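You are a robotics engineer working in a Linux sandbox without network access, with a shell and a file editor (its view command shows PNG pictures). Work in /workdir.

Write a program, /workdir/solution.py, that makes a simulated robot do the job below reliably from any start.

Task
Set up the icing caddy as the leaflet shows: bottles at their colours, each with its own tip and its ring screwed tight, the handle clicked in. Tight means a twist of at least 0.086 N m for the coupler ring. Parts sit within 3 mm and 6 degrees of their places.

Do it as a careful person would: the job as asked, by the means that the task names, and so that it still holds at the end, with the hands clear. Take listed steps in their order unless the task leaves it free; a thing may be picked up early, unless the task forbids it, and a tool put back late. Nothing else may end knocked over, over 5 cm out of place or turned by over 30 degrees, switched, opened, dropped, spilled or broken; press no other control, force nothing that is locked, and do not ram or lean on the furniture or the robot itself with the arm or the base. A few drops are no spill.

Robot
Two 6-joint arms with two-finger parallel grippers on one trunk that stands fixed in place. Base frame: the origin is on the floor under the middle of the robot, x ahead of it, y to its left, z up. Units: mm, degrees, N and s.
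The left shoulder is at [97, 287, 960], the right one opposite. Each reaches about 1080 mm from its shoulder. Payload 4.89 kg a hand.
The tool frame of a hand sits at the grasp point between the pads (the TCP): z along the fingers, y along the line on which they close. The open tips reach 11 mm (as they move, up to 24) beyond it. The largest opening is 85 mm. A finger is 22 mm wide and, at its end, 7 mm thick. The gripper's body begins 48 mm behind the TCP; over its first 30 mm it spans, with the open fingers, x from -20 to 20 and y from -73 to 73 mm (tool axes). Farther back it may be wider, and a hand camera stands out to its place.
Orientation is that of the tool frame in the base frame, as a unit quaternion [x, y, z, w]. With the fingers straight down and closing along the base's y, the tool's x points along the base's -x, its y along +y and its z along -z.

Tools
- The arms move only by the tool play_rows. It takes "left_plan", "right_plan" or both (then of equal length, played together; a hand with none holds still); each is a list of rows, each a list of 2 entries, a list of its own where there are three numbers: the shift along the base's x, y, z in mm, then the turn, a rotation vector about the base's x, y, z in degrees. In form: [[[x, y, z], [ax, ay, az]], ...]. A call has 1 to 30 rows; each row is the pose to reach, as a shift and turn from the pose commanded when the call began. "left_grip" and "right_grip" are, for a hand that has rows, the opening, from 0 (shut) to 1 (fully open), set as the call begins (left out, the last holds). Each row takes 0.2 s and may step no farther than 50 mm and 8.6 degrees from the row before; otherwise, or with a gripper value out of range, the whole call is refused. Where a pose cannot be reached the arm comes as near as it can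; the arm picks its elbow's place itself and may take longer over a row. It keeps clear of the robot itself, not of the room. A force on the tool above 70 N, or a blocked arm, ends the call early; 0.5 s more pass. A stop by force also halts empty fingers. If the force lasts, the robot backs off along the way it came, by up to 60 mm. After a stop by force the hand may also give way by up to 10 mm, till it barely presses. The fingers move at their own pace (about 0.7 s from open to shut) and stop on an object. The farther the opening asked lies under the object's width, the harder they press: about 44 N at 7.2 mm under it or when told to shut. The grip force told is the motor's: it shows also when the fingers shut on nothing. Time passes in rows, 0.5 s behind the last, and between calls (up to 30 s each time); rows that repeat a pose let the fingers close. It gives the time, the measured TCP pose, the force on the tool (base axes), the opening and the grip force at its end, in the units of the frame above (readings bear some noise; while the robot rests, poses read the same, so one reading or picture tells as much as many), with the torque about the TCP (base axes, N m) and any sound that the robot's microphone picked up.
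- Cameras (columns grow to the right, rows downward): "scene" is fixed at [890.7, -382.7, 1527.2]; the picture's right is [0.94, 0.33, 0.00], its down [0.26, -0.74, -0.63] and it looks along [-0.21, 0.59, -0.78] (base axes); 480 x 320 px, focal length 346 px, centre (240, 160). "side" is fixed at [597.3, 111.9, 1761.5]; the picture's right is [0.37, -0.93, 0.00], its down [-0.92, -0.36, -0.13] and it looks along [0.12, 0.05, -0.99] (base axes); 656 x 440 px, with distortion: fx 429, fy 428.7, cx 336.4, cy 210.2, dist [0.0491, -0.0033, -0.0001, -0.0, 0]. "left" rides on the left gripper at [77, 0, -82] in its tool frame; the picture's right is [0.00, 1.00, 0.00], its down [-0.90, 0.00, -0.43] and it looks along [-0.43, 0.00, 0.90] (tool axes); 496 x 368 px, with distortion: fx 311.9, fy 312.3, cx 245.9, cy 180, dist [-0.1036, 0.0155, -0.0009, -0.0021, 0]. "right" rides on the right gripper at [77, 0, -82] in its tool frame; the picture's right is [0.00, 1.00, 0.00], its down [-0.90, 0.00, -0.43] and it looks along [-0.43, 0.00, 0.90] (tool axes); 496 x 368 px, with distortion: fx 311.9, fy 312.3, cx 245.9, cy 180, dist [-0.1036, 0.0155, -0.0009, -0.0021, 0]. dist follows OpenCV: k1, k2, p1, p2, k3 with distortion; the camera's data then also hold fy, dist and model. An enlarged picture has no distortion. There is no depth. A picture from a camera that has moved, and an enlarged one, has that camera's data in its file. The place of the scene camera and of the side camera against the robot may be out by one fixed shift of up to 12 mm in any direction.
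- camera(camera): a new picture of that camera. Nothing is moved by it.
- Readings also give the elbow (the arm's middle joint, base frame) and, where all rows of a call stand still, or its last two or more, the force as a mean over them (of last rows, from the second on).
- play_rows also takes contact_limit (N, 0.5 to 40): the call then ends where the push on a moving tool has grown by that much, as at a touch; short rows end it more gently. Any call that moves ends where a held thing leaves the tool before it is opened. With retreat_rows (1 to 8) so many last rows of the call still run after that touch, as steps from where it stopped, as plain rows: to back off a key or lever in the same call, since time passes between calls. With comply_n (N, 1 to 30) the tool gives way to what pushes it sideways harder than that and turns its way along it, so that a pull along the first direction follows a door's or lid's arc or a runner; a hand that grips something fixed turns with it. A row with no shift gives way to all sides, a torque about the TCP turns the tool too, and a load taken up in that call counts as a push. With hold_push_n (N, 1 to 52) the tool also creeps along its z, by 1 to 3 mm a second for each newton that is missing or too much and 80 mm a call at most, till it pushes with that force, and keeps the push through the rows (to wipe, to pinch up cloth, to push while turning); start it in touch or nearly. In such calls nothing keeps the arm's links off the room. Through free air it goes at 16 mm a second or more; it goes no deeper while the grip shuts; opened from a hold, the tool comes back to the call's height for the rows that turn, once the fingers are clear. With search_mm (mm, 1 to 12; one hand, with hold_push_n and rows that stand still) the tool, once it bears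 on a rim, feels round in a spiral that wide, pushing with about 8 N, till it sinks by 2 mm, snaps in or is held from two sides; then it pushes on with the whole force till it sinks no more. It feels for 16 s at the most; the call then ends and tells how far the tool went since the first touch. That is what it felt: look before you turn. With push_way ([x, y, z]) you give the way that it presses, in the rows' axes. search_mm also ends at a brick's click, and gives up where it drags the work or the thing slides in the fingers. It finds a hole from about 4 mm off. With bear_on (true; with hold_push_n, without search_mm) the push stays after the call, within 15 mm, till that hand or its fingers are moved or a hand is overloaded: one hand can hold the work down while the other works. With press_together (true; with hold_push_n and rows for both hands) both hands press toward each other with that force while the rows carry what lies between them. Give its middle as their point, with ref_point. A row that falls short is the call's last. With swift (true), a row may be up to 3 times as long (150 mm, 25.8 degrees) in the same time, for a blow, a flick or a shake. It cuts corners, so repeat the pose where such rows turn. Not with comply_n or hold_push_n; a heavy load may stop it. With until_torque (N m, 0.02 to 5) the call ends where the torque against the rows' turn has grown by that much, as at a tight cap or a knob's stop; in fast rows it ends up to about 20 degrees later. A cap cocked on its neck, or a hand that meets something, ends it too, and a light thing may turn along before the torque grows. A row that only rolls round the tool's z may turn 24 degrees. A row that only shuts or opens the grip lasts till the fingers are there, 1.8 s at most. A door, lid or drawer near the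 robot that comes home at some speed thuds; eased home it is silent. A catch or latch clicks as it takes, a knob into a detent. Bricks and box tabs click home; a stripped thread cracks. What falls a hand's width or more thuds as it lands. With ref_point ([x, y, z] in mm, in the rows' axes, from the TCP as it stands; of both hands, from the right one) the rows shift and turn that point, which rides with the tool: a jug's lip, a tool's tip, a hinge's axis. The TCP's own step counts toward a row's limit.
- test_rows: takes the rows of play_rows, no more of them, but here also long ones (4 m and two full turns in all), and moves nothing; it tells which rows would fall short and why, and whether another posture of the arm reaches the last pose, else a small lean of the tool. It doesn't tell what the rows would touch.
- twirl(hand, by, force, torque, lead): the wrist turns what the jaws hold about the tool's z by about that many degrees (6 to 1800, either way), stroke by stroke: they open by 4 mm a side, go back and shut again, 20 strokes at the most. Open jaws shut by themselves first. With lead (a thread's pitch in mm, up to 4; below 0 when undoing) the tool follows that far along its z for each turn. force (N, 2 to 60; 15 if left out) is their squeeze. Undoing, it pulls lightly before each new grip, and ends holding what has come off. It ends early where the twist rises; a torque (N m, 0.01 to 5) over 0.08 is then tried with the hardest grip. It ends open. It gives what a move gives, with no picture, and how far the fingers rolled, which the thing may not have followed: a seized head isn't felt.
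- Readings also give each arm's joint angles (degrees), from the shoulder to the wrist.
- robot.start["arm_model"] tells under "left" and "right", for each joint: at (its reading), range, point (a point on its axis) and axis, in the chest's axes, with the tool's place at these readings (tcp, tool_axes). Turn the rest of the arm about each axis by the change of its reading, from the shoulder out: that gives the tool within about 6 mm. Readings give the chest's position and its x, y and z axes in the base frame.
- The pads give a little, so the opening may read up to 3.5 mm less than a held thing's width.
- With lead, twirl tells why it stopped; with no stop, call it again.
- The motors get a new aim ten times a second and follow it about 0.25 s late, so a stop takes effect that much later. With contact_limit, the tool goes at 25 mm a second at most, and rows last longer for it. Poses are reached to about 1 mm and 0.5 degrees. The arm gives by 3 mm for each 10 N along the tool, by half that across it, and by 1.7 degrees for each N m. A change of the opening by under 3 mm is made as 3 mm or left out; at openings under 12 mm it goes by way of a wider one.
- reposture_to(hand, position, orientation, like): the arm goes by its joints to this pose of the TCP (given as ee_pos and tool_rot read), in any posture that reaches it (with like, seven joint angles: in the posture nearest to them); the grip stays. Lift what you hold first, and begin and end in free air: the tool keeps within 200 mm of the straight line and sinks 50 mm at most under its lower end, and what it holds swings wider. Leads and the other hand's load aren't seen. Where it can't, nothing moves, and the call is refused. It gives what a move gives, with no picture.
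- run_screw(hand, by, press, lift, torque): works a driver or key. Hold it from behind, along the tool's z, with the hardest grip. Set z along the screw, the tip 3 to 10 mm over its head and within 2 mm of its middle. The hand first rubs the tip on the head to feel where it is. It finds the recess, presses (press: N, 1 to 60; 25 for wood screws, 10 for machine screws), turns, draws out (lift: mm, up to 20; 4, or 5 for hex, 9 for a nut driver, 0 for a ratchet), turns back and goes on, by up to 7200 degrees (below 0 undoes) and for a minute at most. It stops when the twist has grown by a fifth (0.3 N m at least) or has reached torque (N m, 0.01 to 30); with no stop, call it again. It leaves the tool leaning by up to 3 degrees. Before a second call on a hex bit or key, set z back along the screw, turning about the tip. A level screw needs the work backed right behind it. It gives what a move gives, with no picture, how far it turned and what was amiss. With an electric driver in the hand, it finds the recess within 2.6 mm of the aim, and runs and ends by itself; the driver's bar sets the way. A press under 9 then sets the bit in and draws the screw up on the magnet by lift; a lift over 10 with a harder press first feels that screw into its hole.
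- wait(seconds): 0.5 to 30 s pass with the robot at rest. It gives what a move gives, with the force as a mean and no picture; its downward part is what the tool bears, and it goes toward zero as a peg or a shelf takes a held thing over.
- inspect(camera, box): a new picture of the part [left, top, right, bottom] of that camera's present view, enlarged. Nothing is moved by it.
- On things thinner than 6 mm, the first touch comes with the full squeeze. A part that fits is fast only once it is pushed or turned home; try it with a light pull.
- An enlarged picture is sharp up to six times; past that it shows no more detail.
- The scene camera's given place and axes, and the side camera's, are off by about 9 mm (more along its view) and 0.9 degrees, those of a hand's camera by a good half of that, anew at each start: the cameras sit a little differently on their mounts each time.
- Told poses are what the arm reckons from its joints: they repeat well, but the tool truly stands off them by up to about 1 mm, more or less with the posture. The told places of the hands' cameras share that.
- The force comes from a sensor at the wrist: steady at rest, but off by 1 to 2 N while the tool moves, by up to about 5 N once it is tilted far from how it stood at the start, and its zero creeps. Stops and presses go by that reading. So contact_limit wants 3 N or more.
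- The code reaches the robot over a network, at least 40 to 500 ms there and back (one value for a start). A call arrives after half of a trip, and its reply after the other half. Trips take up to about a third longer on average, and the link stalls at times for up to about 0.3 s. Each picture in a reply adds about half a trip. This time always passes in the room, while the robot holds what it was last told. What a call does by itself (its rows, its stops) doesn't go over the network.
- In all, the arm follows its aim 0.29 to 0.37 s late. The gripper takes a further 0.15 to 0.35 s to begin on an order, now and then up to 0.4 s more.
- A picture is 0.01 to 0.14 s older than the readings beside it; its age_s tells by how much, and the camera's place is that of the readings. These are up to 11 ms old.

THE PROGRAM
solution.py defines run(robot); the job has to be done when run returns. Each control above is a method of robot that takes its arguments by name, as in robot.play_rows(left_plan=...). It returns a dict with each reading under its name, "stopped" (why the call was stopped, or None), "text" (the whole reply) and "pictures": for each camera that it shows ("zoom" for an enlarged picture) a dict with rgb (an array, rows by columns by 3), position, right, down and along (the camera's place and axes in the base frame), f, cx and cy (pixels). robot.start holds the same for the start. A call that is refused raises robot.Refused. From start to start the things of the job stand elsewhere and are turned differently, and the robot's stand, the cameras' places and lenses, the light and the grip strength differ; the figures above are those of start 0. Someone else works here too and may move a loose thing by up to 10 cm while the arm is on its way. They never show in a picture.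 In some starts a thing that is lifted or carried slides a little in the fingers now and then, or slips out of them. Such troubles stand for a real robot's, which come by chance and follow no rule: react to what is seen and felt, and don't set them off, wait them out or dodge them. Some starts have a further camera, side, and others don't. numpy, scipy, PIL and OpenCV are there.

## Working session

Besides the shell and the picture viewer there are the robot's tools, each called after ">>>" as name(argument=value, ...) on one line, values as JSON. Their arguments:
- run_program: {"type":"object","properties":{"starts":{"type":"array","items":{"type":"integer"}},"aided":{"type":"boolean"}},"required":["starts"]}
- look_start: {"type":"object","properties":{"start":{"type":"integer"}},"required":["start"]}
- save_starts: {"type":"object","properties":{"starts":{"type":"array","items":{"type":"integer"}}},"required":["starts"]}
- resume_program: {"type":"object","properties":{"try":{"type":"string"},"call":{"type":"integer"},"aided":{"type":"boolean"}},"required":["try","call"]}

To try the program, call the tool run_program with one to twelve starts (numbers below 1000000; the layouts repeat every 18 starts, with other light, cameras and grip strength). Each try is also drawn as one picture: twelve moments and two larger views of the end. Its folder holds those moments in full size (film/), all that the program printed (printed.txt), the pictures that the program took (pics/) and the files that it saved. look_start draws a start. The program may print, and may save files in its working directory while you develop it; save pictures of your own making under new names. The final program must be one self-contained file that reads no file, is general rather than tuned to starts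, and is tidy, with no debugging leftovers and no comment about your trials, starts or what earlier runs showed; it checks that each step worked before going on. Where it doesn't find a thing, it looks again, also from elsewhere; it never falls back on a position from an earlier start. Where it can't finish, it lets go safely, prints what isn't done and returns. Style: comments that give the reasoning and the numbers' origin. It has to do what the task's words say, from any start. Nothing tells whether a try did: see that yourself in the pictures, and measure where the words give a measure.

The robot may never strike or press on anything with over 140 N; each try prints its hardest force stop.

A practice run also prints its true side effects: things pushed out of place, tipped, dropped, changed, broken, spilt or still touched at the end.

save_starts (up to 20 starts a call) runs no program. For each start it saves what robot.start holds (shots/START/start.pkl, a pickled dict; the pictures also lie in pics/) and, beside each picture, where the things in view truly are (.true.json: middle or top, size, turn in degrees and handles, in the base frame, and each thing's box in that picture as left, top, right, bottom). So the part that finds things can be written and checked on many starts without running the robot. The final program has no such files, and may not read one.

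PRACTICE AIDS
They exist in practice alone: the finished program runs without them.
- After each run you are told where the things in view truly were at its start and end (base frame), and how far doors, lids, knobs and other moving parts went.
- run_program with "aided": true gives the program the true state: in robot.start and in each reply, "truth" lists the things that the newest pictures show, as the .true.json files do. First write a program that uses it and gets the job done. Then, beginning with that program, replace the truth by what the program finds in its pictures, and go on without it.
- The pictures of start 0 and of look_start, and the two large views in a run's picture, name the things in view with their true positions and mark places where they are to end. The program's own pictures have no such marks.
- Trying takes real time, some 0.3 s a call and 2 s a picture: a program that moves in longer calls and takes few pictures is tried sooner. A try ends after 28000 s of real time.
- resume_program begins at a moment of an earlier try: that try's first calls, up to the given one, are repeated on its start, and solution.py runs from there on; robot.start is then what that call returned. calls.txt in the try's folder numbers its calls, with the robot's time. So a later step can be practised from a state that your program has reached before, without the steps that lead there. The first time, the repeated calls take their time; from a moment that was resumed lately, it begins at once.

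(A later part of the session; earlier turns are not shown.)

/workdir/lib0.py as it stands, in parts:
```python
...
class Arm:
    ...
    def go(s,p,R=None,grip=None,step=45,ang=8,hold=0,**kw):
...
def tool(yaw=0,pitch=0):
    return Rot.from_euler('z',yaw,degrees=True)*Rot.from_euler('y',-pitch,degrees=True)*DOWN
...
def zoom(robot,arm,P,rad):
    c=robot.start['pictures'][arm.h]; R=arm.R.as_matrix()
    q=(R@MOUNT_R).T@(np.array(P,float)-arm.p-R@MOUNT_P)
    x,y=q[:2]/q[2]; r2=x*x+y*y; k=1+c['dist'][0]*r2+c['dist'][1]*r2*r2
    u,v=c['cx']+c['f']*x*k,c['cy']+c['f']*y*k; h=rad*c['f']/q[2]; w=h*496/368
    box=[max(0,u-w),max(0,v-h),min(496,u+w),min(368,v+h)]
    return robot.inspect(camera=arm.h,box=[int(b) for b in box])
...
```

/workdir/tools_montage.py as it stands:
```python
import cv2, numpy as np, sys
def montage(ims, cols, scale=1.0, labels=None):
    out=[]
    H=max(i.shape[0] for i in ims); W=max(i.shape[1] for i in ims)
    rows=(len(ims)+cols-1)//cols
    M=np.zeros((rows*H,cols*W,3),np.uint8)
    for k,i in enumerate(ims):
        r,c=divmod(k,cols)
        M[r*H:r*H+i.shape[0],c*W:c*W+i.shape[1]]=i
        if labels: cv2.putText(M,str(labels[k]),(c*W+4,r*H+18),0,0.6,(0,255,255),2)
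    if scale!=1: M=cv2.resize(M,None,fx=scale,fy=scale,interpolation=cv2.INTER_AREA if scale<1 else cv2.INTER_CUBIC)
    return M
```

View /workdir/v/a.png

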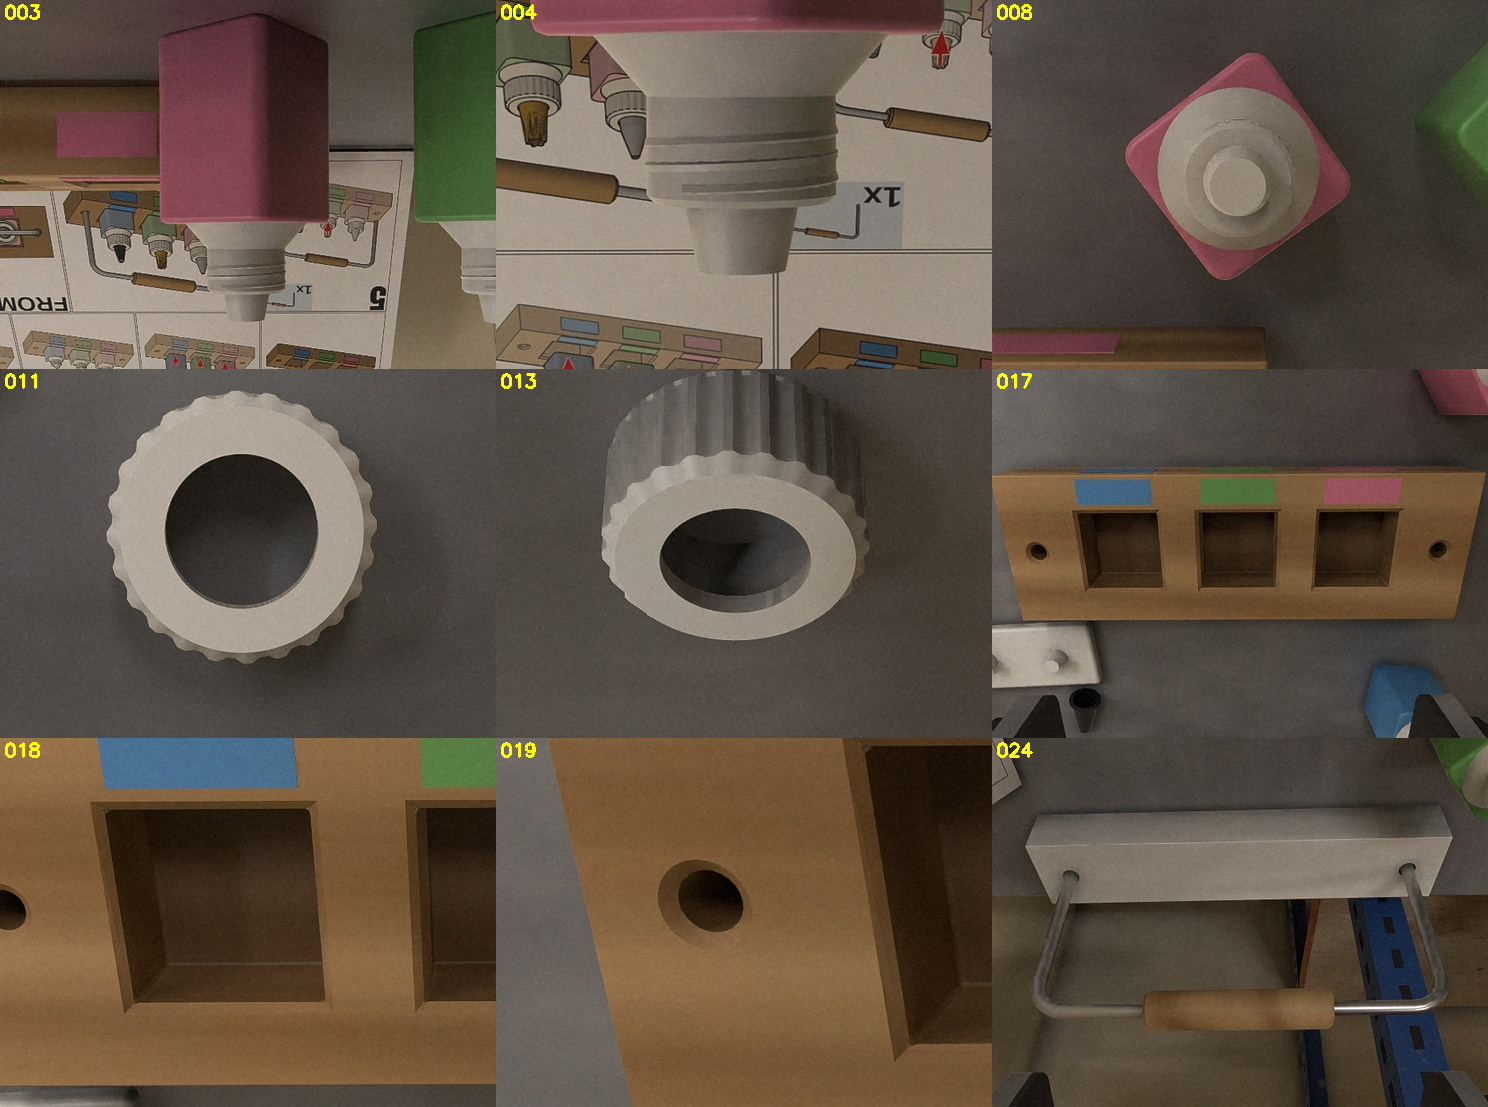

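View /workdir/v/b.png

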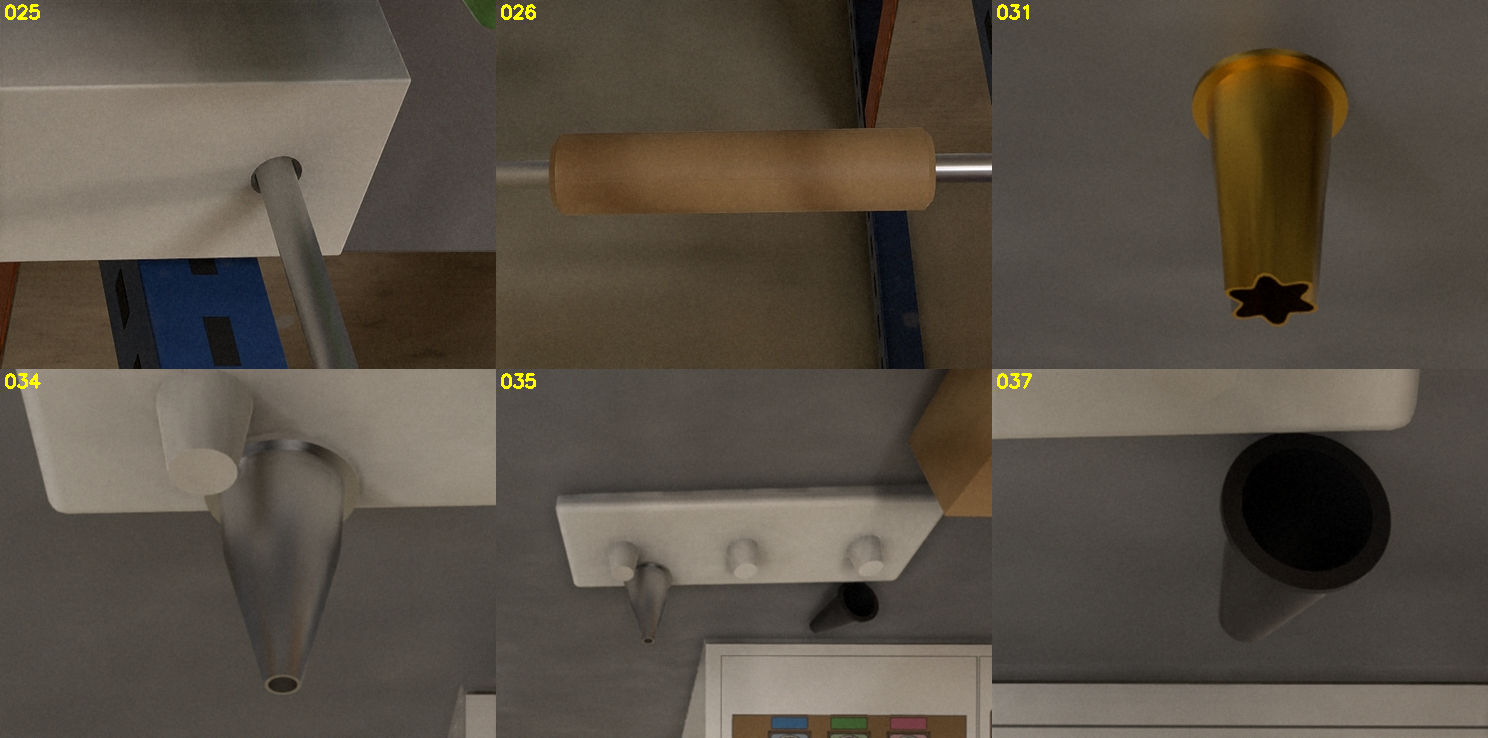

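```bash
cd /workdir; cat > dv.py <<'E'
import numpy as np, cv2, json
np.set_printoptions(precision=2,suppress=True,linewidth=200)
def load(path):
    c=json.load(open(path+'.json'))
    for k in ('position','right','down','along'): c[k]=np.array(c[k])
    c['rgb']=cv2.imread(path+'.png')[:,:,::-1].copy()
    return c
def ray(c,u,v):
    return c['along']+c['right']*(u-c['cx'])/c['f']+c['down']*(v-c['cy'])/c.get('fy',c['f'])
def hit(c,u,v,ax,val):
    d=ray(c,u,v); return c['position']+d*(val-c['position'][ax])/d[ax]
E
python3 -c "
from dv import *
P='runs/003_start0/pics/'
c=load(P+'003_zoom'); print({k:v for k,v in c.items() if k!='rgb'})
for n,uv in dict(botL=(160,37),botR=(328,41),topL=(160,220),topR=(328,220),shL=(190,224),shR=(302,224),nkL=(208,251),nkR=(286,251),ntL=(208,292),ntR=(286,292),spL=(225,295),spR=(269,295),stL=(229,321),stR=(265,321)).items(): print(n,hit(c,*uv,0,739))
c=load(P+'004_zoom')
for n,uv in dict(shL=(99,33),shR=(382,33),nkL=(151,96),nkR=(340,96),thL=(149,165),thR=(342,165),ntL=(154,203),ntR=(338,203),spL=(192,208),spR=(302,208),stL=(203,274),stR=(291,274)).items(): print(n,hit(c,*uv,0,739))
c=load(P+'008_zoom')
for n,uv,z in (('top l',(211,186),831),('top r',(275,186),831),('sh l',(165,168),801),('sh r',(328,168),801),('c1',(133,152),800),('c2',(360,187),800),('c3',(264,52),800),('c4',(230,281),800)): print(n,hit(c,*uv,2,z))
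c=load(P+'011_zoom')
for n,uv,z in (('hole l',(165,162),757),('hole r',(318,162),757),('flat l',(119,160),757),('flat r',(363,160),757),('o l',(107,160),755),('o r',(377,155),755)): print(n,hit(c,*uv,2,z))
c=load(P+'017_zoom')
for n,uv in (('c1',(1,107)),('c2',(493,103)),('c3',(463,248)),('c4',(32,250)),('h1',(45,181)),('h2',(447,180)),('p1a',(81,141)),('p1b',(170,141)),('p1c',(92,221)),('p2a',(202,141)),('p2b',(290,141)),('p3a',(322,140)),('p3b',(411,140)),('l1a',(82,111)),('l1b',(161,135)),('l2a',(207,110)),('l2b',(284,134)),('l3a',(333,109)),('l3b',(408,134))): print(n,hit(c,*uv,2,780))
c=load(P+'018_zoom')
for n,uv,z in (('o',(91,63),780),('o',(317,63),780),('o',(124,274),780),('o',(331,273),780),('i',(106,71),777.5),('i',(309,71),777.5),('i',(134,263),777.5),('i',(324,263),777.5),('fl',(166,226),744),('fl',(166,226),746)): print(n,hit(c,*uv,2,z))
c=load(P+'019_zoom')
for n,uv,z in (('o',(162,160),780),('o',(259,175),780),('i',(182,157),777.5),('i',(248,167),777.5)): print(n,hit(c,*uv,2,z))
c=load(P+'024_zoom')
for n,uv in (('h1',(78,138)),('h2',(415,131)),('c1',(34,107)),('c2',(459,99)),('c3',(57,166)),('c4',(437,157))): print(n,hit(c,*uv,2,774))
for n,uv in (('g1',(151,274)),('g2',(342,270)),('gt',(246,292)),('gb',(246,251)),('leg',(47,245)),('leg2',(449,235))): print(n,hit(c,*uv,1,487))
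c=load(P+'031_zoom')
for n,uv,z in (('fl',(200,100),741),('fr',(357,102),741),('bl',(217,95),742),('br',(341,95),742),('tl',(233,295),774),('tr',(326,305),774)): print(n,hit(c,*uv,2,z))
c=load(P+'034_zoom')
for n,uv,z in (('fl',(205,120),751),('fr',(360,120),751),('tl',(264,315),784),('tr',(301,315),784),('peg',(166,102),762),('peg',(237,102),762)): print(n,hit(c,*uv,2,z))
c=load(P+'035_zoom')
for n,uv,z in (('p',(128,202),762),('p',(248,201),762),('p',(374,199),762)): print(n,hit(c,*uv,2,z))
"

```

```text
{'position': array([508.8, 321.3, 798.8]), 'right': array([-0.,  1.,  0.]), 'down': array([-0., -0.,  1.]), 'along': array([1., 0., 0.]), 'f': 689.7, 'cx': 248.0, 'cy': 231.1, 'age_s': 0.049}
botL [739.   292.21 735.04]
botR [739.   348.21 736.5 ]
topL [739.   292.03 796.04]
topR [739.   348.1  796.17]
shL [739.   302.04 797.4 ]
shR [739.   339.42 797.48]
nkL [739.   308.02 806.42]
nkR [739.   334.06 806.49]
ntL [739.   307.99 820.12]
ntR [739.   334.03 820.18]
spL [739.   313.66 821.13]
spR [739.   328.36 821.17]
stL [739.   314.98 829.82]
stR [739.   327.   829.85]
shL [739.   300.82 796.92]
shR [739.   339.49 797.01]
nkL [739.   307.9  805.55]
nkR [739.   333.74 805.61]
thL [739.   307.6  814.98]
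thR [739.   333.99 815.05]
ntL [739.   308.27 820.18]
ntR [739.   333.43 820.24]
spL [739.   313.47 820.88]
spR [739.   328.51 820.91]
stL [739.   314.95 829.91]
stR [739.   326.98 829.94]
top l [734.58 313.2  831.  ]
top r [734.61 326.91 831.  ]
sh l [734.09 300.7  801.  ]
sh r [734.16 340.75 801.  ]
c1 [730.28 292.85 800.  ]
c2 [738.97 348.88 800.  ]
c3 [706.75 324.97 800.  ]
c4 [762.87 316.43 800.  ]
hole l [701.59  36.62 757.  ]
hole r [701.63  56.68 757.  ]
flat l [701.32  30.6  757.  ]
flat r [701.38  62.57 757.  ]
o l [701.54  28.82 755.  ]
o r [700.96  64.58 755.  ]
c1 [789.2   68.44 780.  ]
c2 [788.02 329.8  780.  ]
c3 [872.78 331.29 780.  ]
c4 [873.36  67.16 780.  ]
h1 [829.81  83.81 780.  ]
h2 [829.93 313.39 780.  ]
p1a [807.25 108.11 780.  ]
p1b [807.4  157.04 780.  ]
p1c [854.39 106.93 780.  ]
p2a [807.46 174.63 780.  ]
p2b [807.62 222.99 780.  ]
p3a [807.13 240.53 780.  ]
p3b [807.28 289.36 780.  ]
l1a [791.39 111.25 780.  ]
l1b [804.14 152.38 780.  ]
l2a [791.09 178.07 780.  ]
l2b [803.82 219.57 780.  ]
l3a [790.8  245.27 780.  ]
l3b [804.04 287.22 780.  ]
o [807.15 107.76 780.  ]
o [807.29 155.93 780.  ]
o [855.45 107.44 780.  ]
o [855.33 155.33 780.  ]
i [809.37 109.79 777.5 ]
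i [809.5  153.62 777.5 ]
i [853.7  109.25 777.5 ]
i [853.83 153.44 777.5 ]
fl [856.4  106.95 744.  ]
fl [855.7 107.6 746. ]
o [830.51  77.16 780.  ]
o [832.78  90.71 780.  ]
i [830.81  78.92 777.5 ]
i [832.34  88.23 777.5 ]
h1 [977.25 484.38 774.  ]
h2 [749.16 478.12 774.  ]
c1 [997.76 458.86 774.  ]
c2 [729.09 452.57 774.  ]
c3 [1000.3   510.74  774.  ]
c4 [726.51 501.69 774.  ]
g1 [915.49 487.   882.06]
g2 [808.82 487.   879.39]
gt [862.59 487.   893.62]
gb [862.62 487.   866.38]
leg [978.13 487.   862.15]
leg2 [742.83 487.   854.8 ]
fl [ 885.33 -122.78  741.  ]
fr [ 885.83 -100.36  741.  ]
bl [ 883.14 -120.31  742.  ]
br [ 883.19 -102.85  742.  ]
tl [ 885.46 -118.05  774.  ]
tr [ 887.95 -105.76  774.  ]
fl [943.33 -21.56 751.  ]
fr [943.39   0.62 751.  ]
tl [943.4  -13.36 784.  ]
tr [943.41  -8.5  784.  ]
peg [926.92 -25.96 762.  ]
peg [926.94 -16.82 762.  ]
p [925.76 -20.74 762.  ]
p [925.29  27.74 762.  ]
p [924.25  78.14 762.  ]
```

```bash
cd /workdir; cat lib0.py > solution.py; cat >> solution.py <<'E'
def run(robot):
    L=Arm(robot,'left'); R=Arm(robot,'right')
    for p,r in (([600,280,1100],tool(0,0)),([750,250,1080],tool(0,5)),([700,250,1080],tool(60,35)),([800,200,1080],tool(110,35))):
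        L.go(p,r,hold=2); robot.camera(camera='left')
    L.go([650,330,1100],tool(0,0),hold=2)
    for p,r in (([620,-60,1100],tool(0,0)),([760,-60,1050],tool(0,5))):
        R.go(p,r,hold=2); o=robot.camera(camera='right')
    robot.camera(camera='side'); robot.camera(camera='scene')
E
```

```text
(no output)
```

>>> run_program(starts=[3], aided=true)

```text
start 3: the program ran to its end; ended at 20 s after 15 calls; force stops 0; side effects: none; picture: runs/004_start3/film.png
truly, at the start (base frame, mm): pink icing bottle middle [825.0, 374.0, 785.0], turned -2.0 degrees; silver icing tip middle [987.0, -42.0, 767.0], turned -86.0 degrees; green icing bottle middle [823.0, 201.0, 785.0], turned -173.0 degrees; gold icing tip middle [921.0, -132.0, 757.0], turned -44.0 degrees; blue icing bottle middle [965.0, 385.0, 785.0], turned -48.0 degrees; black icing tip middle [983.0, 8.0, 767.0], turned -86.0 degrees; coupler ring middle [846.0, 73.0, 748.0], turned -100.0 degrees; coupler ring middle [882.0, -21.0, 748.0], turned -72.0 degrees; coupler ring middle [781.0, -80.0, 748.0], turned -165.0 degrees; caddy handle middle [966.0, 473.0, 819.0], turned 2.0 degrees; golden syrup bottle middle [378.0, 633.0, 1031.0], turned -1.0 degrees; glass storage jar middle [519.0, 661.0, 1030.0], turned 9.0 degrees; lid middle [519.0, 661.0, 1115.0], turned 9.0 degrees
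truly, at the end (base frame, mm): pink icing bottle middle [825.0, 374.0, 785.0], turned -2.0 degrees; silver icing tip middle [987.0, -42.0, 767.0], turned -86.0 degrees; green icing bottle middle [823.0, 201.0, 785.0], turned -173.0 degrees; gold icing tip middle [921.0, -132.0, 757.0], turned -44.0 degrees; blue icing bottle middle [965.0, 385.0, 785.0], turned -48.0 degrees; black icing tip middle [983.0, 8.0, 767.0], turned -86.0 degrees; coupler ring middle [846.0, 73.0, 748.0], turned -100.0 degrees; coupler ring middle [882.0, -21.0, 748.0], turned -72.0 degrees; coupler ring middle [781.0, -80.0, 748.0], turned -165.0 degrees; caddy handle middle [966.0, 473.0, 819.0], turned 2.0 degrees; lid middle [519.0, 661.0, 1115.0], turned 9.0 degrees; glass storage jar middle [519.0, 661.0, 1030.0], turned 9.0 degrees; nozzle stand middle [987.0, -42.0, 751.0], turned -86.0 degrees; second golden syrup bottle flip lid middle [378.0, 632.0, 1119.0], turned to -0.0 degrees (shut 0.0, open 150.0); golden syrup bottle middle [378.0, 633.0, 1031.0], turned -1.0 degrees; tape spool middle [908.0, -372.0, 825.0], turned 155.0 degrees
truly, parts that move: second golden syrup bottle flip lid turns from 0 (shut) to 150 (open) degrees: -0 at the start, -0 to -0 on the way, -0 at the end
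```

```bash
cd /workdir; cat > mv.py <<'E'
import sys,glob
from tools_montage import *
run=glob.glob(f'runs/{sys.argv[1]}*')[0]
f=sorted(x for x in glob.glob(run+'/pics/*.png') if not x.split('/')[-1].startswith('000'))
a=int(sys.argv[2]) if len(sys.argv)>2 else 0; b=int(sys.argv[3]) if len(sys.argv)>3 else 12
cols=int(sys.argv[4]) if len(sys.argv)>4 else 3; sc=float(sys.argv[5]) if len(sys.argv)>5 else 1
print(len(f),'pictures'); f=f[a:b]
ims=[cv2.resize(cv2.imread(x),(496,369)) for x in f]
cv2.imwrite('v/a.png',montage(ims,cols,sc,[x.split('/')[-1][:-4] for x in f]))
E
python3 mv.py 004
```

```text
8 pictures
```

View /workdir/v/a.png

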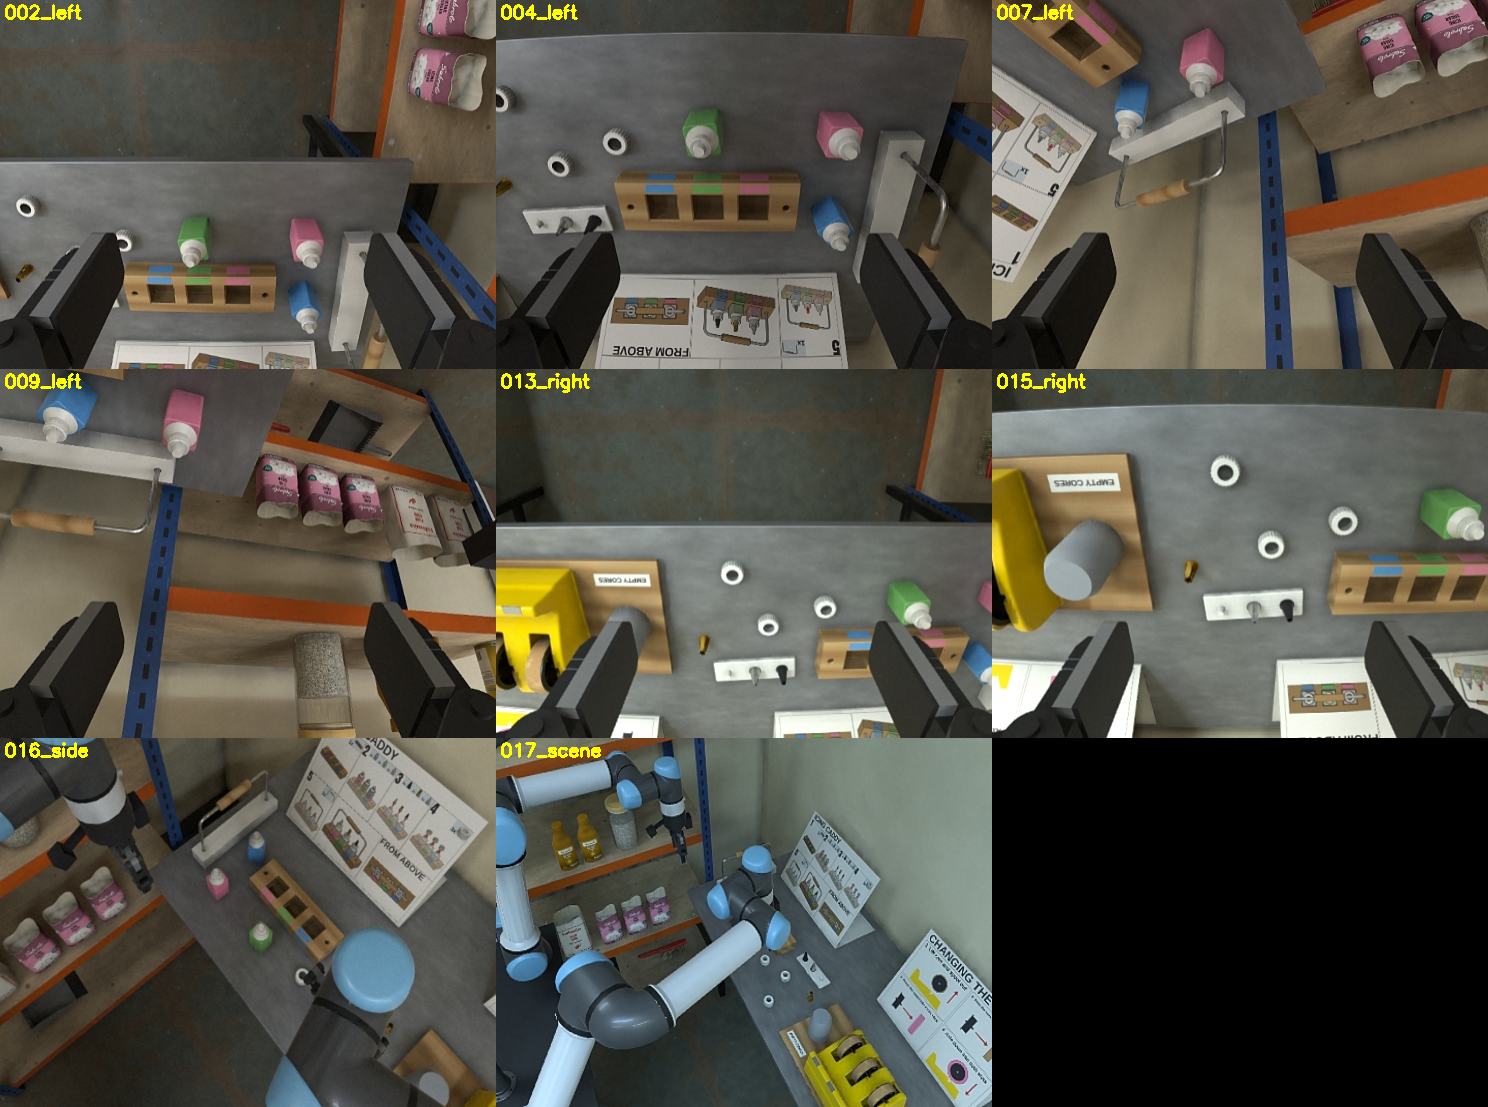

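View /workdir/runs/004_start3/film.png

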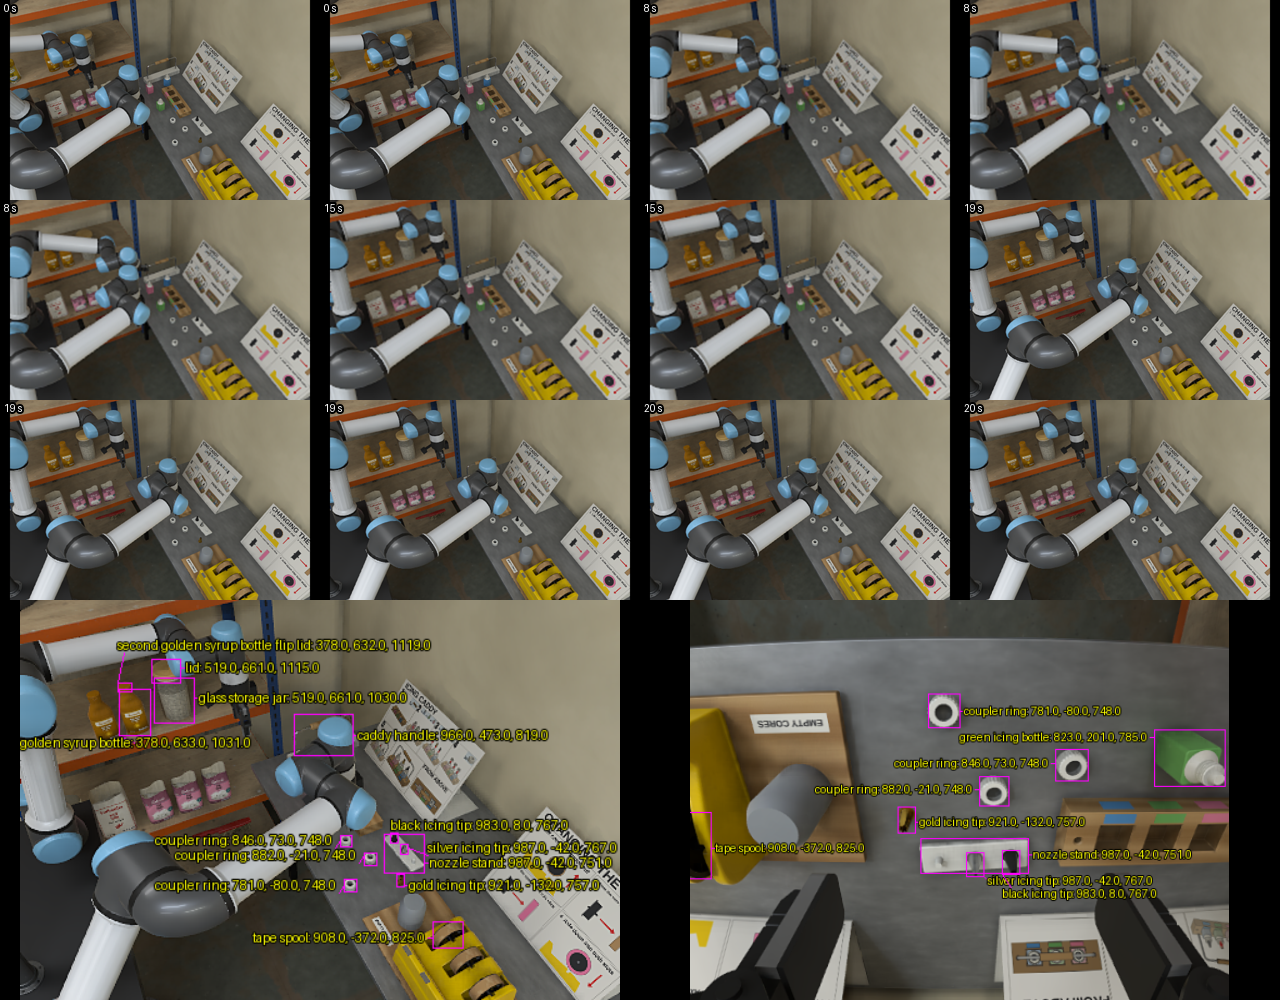

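```bash
cd /workdir; cat >> dv.py <<'E'
def und(c,uv):
    uv=np.array(uv,float).reshape(-1,1,2)
    if 'dist' not in c: return (uv[:,0]-[c['cx'],c['cy']])/c['f']
    K=np.array([[c['f'],0,c['cx']],[0,c['fy'],c['cy']],[0,0,1]])
    return cv2.undistortPoints(uv,K,np.array(c['dist'],float))[:,0]
def ray(c,u,v):
    x,y=und(c,[u,v])[0]; return c['along']+c['right']*x+c['down']*y
def tri(obs):
    A=np.zeros((3,3));b=np.zeros(3)
    for c,uv in obs:
        d=ray(c,*uv);d/=np.linalg.norm(d);M=np.eye(3)-np.outer(d,d);A+=M;b+=M@c['position']
    return np.linalg.solve(A,b)
E
python3 -c "
from dv import *
P='runs/004_start3/pics/'
a=load(P+'007_left'); b=load(P+'009_left'); c=load(P+'004_left'); r=load(P+'015_right')
def az(c,uv):
    d=ray(c,*uv); return c['position'][:2],d[:2]
def x2(l1,l2):
    t=np.linalg.solve(np.c_[l1[1],-l2[1]],l2[0]-l1[0]); return l1[0]+l1[1]*t[0]
print('upright far edge',x2(az(a,(270,250)),az(b,(142,230))),'near edge',x2(az(a,(292,250)),az(b,(167,230))))
print('beam top corner',tri([(a,(293,228)),(b,(165,238))]),tri([(a,(292,208)),(b,(168,218))]))
print('table corner',hit(c,470,38,2,740),hit(c,451,112,2,740),hit(c,100,34,2,740))
print('leaflet',hit(c,117,276,2,740),hit(c,339,274,2,740))
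print('caddy',hit(c,119,184,2,780),hit(c,305,182,2,780),hit(c,129,231,2,780))
print('board',hit(r,134,85,2,755),hit(r,161,241,2,755),'post top',hit(r,77,207,2,840),'post base',hit(r,103,177,2,755), 'other leaflet',hit(r,140,296,2,740))
r2=load(P+'013_right')
print(tri([(r,(77,207)),(r2,(120,268))]))
"

```

```text
upright far edge [855.34 591.75] near edge [816.45 587.58]
beam top corner [817.14 599.63 930.62] [816.21 599.65 895.64]
table corner [696.11 541.16 740.  ] [796.37 544.07 740.  ] [697.94  67.18 740.  ]
leaflet [1125.03   -0.27  740.  ] [1117.13  428.12  740.  ]
caddy [892.63  68.98 780.  ] [888.94 332.62 780.  ] [978.46  66.67 780.  ]
board [ 760.78 -192.79  755.  ] [1001.66 -193.12  755.  ] post top [ 877.43 -253.95  840.  ] post base [ 886.27 -258.87  755.  ] other leaflet [1152.59 -259.31  740.  ]
[ 908.03 -282.14  781.33]
```

```bash
cd /workdir; cat >> lib0.py <<'E'
def rep(tag,o,h='left'):
    extra=[l for l in o['text'].split('\n') if not l.startswith(('time_s','left_','right_','chest','left joints allow','right joints allow'))]
    print(tag,'t',o['time_s'],'p',o[h+'_ee_pos'],'F',o[h+'_wrist_force'],'T',o[h+'_wrist_torque'],'w',o[h+'_grip_width'],'g',o[h+'_grasp_force'],'|',o['stopped'],extra)
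def truth(o,name):
    return [t for t in o['truth'] if name in t['name']]
def grip(a,w,n=1):
    o=a.r.play_rows(**{a.h+'_plan':[[[0,0,0],[0,0,0]]]*n,a.h+'_grip':w/85}); a.last=o; return o
E
cat lib0.py > solution.py; cat >> solution.py <<'E'
def run(robot):
    L=Arm(robot,'left'); R=Arm(robot,'right')
    R.go([560,-130,1000],tool(90,64.5))
    for yaw in (0,90):
        L.go([560,260,880],tool(yaw,0),hold=2)
        for w in (85,45,20):
            rep('g',grip(L,w)); zoom(robot,R,[560,260,960],150)
    robot.camera(camera='right')
    R.go([500,-250,1050],tool(0,0))
    L.go([660,180,800],tool(0,0))
    for w in (85,60,45,34,20,0):
        rep('g',grip(L,w))
        L.go([660,180,768])
        o=L.go([660,180,745],step=2,contact_limit=4); rep('touch %d'%w,o)
        rep('wait',robot.wait(seconds=0.5))
        L.go([660,180,790])
    L.go([660,180,900],grip=60/85)
    P=np.array([739,322,0])
    L.go(P+[0,0,900],tool(-54,0)); robot.camera(camera='left')
    rep('down',L.go(P+[0,0,803]))
    rep('grip',grip(L,35)); robot.camera(camera='left')
    rep('up',L.go(P+[0,0,900]))
    rep('over',L.go([836,265,900],tool(-90,0),hold=3)); o=robot.camera(camera='left'); print(truth(o,'pink'))
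    L.go([836,265,848]); robot.camera(camera='left')
    rep('in',L.go([836,265,800],step=5,contact_limit=8))
    rep('wait',robot.wait(seconds=0.5))
    rep('open',grip(L,56))
    L.go([836,265,920]); o=robot.camera(camera='left'); print(truth(o,'pink'),truth(o,'icing caddy'))
E
sed -i 's/print(.STOP.,o\[.text.\]); //' solution.py lib0.py
```

```text
(no output)
```

>>> run_program(starts=[0], aided=true)

```text
start 0: the program ran to its end; ended at 81 s after 64 calls; force stops 0; side effects: none; picture: runs/005_start0/film.png
truly, at the start (base frame, mm): pink icing bottle middle [739.0, 322.0, 785.0], turned -54.0 degrees; silver icing tip middle [941.0, -16.0, 767.0], turned -35.0 degrees; green icing bottle middle [731.0, 402.0, 785.0], turned -45.0 degrees; gold icing tip middle [884.0, -117.0, 757.0], turned 41.0 degrees; blue icing bottle middle [954.0, 318.0, 785.0], turned -95.0 degrees; black icing tip middle [971.0, 83.0, 747.0], turned -106.0 degrees; coupler ring middle [672.0, -6.0, 748.0], turned -88.0 degrees; coupler ring middle [707.0, 48.0, 748.0], turned -90.0 degrees; coupler ring middle [704.0, -101.0, 748.0], turned 177.0 degrees; caddy handle middle [863.0, 487.0, 819.0], turned 1.0 degrees; glass storage jar middle [419.0, 661.0, 1030.0], turned 9.0 degrees; golden syrup bottle middle [278.0, 633.0, 1031.0], turned -1.0 degrees; tape spool middle [808.0, -372.0, 825.0], turned 155.0 degrees; empty core middle [808.0, -372.0, 824.0], turned 108.0 degrees
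truly, at the end (base frame, mm): pink icing bottle middle [837.0, 265.0, 797.0], turned -90.0 degrees; silver icing tip middle [941.0, -16.0, 767.0], turned -35.0 degrees; green icing bottle middle [731.0, 402.0, 785.0], turned -45.0 degrees; gold icing tip middle [884.0, -117.0, 757.0], turned 41.0 degrees; blue icing bottle middle [954.0, 318.0, 785.0], turned -95.0 degrees; black icing tip middle [971.0, 83.0, 747.0], turned -106.0 degrees; coupler ring middle [672.0, -6.0, 748.0], turned -88.0 degrees; coupler ring middle [707.0, 48.0, 748.0], turned -90.0 degrees; coupler ring middle [704.0, -101.0, 748.0], turned 177.0 degrees; caddy handle middle [863.0, 487.0, 819.0], turned 1.0 degrees; icing caddy middle [836.0, 200.0, 760.0], turned -90.0 degrees; leaflet middle [1098.0, 232.0, 873.0], turned -89.0 degrees; handle rest middle [863.0, 487.0, 757.0], turned -89.0 degrees; nozzle stand middle [923.0, 23.0, 751.0], turned -87.0 degrees; tape spool middle [808.0, -372.0, 825.0], turned 155.0 degrees; empty core middle [808.0, -372.0, 824.0], turned 108.0 degrees
in row 4 (left hand): the force on the tool changed by as much as was asked; the commanded pose now lies on the row's line, as far along as the tool got ["stopped in row 4 (left hand): the force on the tool changed by as much as was asked; the commanded pose now lies on the row's line, as far along as the tool got"]
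wait t 55.8 p [660.1, 179.9, 764.1] F [-0.2, -0.2, 0.1] T [0.06, -0.01, 0.03] w 20.1 g 0.1 | None []
g t 58.2 p [660.4, 179.8, 790.0] F [-0.1, 0.1, -0.4] T [-0.01, -0.01, 0.0] w 0.0 g 33.0 | None []
touch 0 t 60.7 p [659.8, 179.9, 763.8] F [-0.1, 0.3, 0.6] T [-0.04, 0.01, 0.0] w 0.0 g 32.9 | stopped in row 5 (left hand): the force on the tool changed by as much as was asked; the commanded pose now lies on the row's line, as far along as the tool got ["stopped in row 5 (left hand): the force on the tool changed by as much as was asked; the commanded pose now lies on the row's line, as far along as the tool got"]
wait t 61.7 p [659.8, 179.9, 763.8] F [-0.3, -0.2, 0.1] T [0.04, -0.02, 0.01] w 0.0 g 33.5 | None []
down t 67.5 p [739.2, 322.0, 803.1] F [-0.3, 0.1, 0.1] T [-0.02, -0.04, 0.01] w 60.4 g 0.1 | None []
grip t 69.8 p [739.1, 322.0, 803.2] F [-0.4, 0.2, -0.1] T [0.01, -0.06, 0.01] w 40.8 g 25.1 | None []
up t 71.2 p [739.4, 322.1, 900.4] F [0.1, 0.0, -1.5] T [0.0, 0.01, -0.01] w 40.8 g 25.7 | None []
over t 73.5 p [836.1, 265.0, 899.6] F [-0.4, 0.1, -1.3] T [-0.01, -0.05, 0.0] w 40.8 g 25.4 | None []
[{'name': 'pink icing bottle', 'centre': [836.0, 265.0, 882.0], 'size': [42.0, 42.0, 91.0], 'yaw': -90.0, 'tilt': 1, 'foot_top_z': [836.0, 927.0]}]
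in t 77.3 p [837.0, 265.2, 815.2] F [0.3, 0.4, 1.1] T [0.01, 0.01, 0.01] w 40.8 g 25.0 | stopped in row 10 (left hand): the force on the tool changed by as much as was asked; the commanded pose now lies on the row's line, as far along as the tool got ["stopped in row 10 (left hand): the force on the tool changed by as much as was asked; the commanded pose now lies on the row's line, as far along as the tool got"]
wait t 78.4 p [836.8, 265.2, 815.2] F [-0.3, -0.2, 0.2] T [0.03, -0.06, 0.02] w 40.8 g 25.4 | None []
open t 79.7 p [836.8, 265.3, 815.2] F [-0.3, -0.1, 0.2] T [0.02, -0.03, 0.02] w 56.4 g 0.1 | None []
[{'name': 'pink icing bottle', 'centre': [837.0, 265.0, 797.0], 'size': [42.0, 42.0, 91.0], 'yaw': -90.0, 'tilt': 0, 'foot_top_z': [752.0, 843.0]}] [{'name': 'icing caddy', 'centre': [836.0, 200.0, 760.0], 'size': [260.0, 84.0, 40.0], 'yaw': -90.0, 'tilt': 0, 'foot_top_z': [740.0, 780.0]}]
```

```bash
cd /workdir; sed -i "s/'chest',/'chest','stopped',/; s/'|',o\['stopped'\],/'|',(o['stopped'] or '')[:75],/" lib0.py; grep -E "^(touch|g )" runs/005_start0/printed.txt | cut -c1-120; python3 mv.py 005
```

```text
g t 6.8 p [559.8, 259.8, 880.1] F [-0.6, -0.1, -0.1] T [0.01, -0.07, 0.01] w 85.2 g 0.1 | None []
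g t 8.4 p [559.8, 259.8, 880.1] F [-0.5, 0.4, -0.2] T [-0.06, -0.06, 0.02] w 45.2 g 0.1 | None []
g t 9.8 p [559.8, 259.8, 880.1] F [-0.5, 0.0, 0.0] T [0.0, -0.06, 0.01] w 20.4 g 0.1 | None []
g t 15.2 p [559.8, 259.8, 880.1] F [-0.3, 0.3, 0.1] T [-0.04, -0.02, 0.01] w 85.2 g 0.1 | None []
g t 16.8 p [559.8, 259.8, 880.1] F [-0.4, 0.0, -0.2] T [0.0, -0.04, 0.01] w 45.2 g 0.0 | None []
g t 18.4 p [559.8, 259.8, 880.1] F [-0.6, 0.0, -0.1] T [0.0, -0.07, 0.01] w 20.4 g 0.0 | None []
g t 27.2 p [660.1, 179.9, 799.5] F [-0.4, -0.2, -0.2] T [0.02, -0.06, 0.02] w 85.2 g 0.0 | None []
touch 85 t 31.1 p [660.1, 180.0, 750.8] F [-0.6, 0.8, 0.8] T [-0.09, -0.08, 0.0] w 85.2 g 0.4 | stopped in row 12 (left 
g t 34.6 p [660.0, 180.2, 789.9] F [-0.3, -0.1, -0.7] T [0.02, -0.02, 0.0] w 60.0 g 0.1 | None []
touch 60 t 37.5 p [660.0, 180.2, 759.0] F [-0.1, -0.1, 0.3] T [0.04, 0.0, 0.02] w 60.0 g 0.1 | stopped in row 7 (left ha
g t 40.8 p [660.1, 180.1, 790.3] F [-0.4, -0.1, -0.4] T [0.02, -0.06, -0.02] w 45.2 g 0.1 | None []
touch 45 t 43.5 p [660.0, 180.0, 761.8] F [-0.1, -0.4, 0.4] T [0.06, 0.01, 0.02] w 45.2 g 0.0 | stopped in row 6 (left h
g t 46.8 p [660.1, 180.0, 789.9] F [0.2, 0.2, -0.7] T [-0.03, 0.03, -0.01] w 34.0 g 0.0 | None []
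touch 34 t 49.2 p [659.8, 180.1, 763.1] F [-0.6, 0.1, 0.6] T [0.01, -0.07, 0.02] w 34.0 g 0.0 | stopped in row 5 (left h
g t 52.4 p [660.2, 180.0, 790.2] F [-0.6, -0.1, -0.6] T [0.02, -0.08, -0.01] w 20.1 g 0.1 | None []
touch 20 t 54.7 p [660.1, 179.9, 764.1] F [-0.2, -0.1, 0.0] T [0.03, -0.03, 0.02] w 20.1 g 0.0 | stopped in row 4 (left 
g t 58.2 p [660.4, 179.8, 790.0] F [-0.1, 0.1, -0.4] T [-0.01, -0.01, 0.0] w 0.0 g 33.0 | None []
touch 0 t 60.7 p [659.8, 179.9, 763.8] F [-0.1, 0.3, 0.6] T [-0.04, 0.01, 0.0] w 0.0 g 32.9 | stopped in row 5 (left han
12 pictures
```

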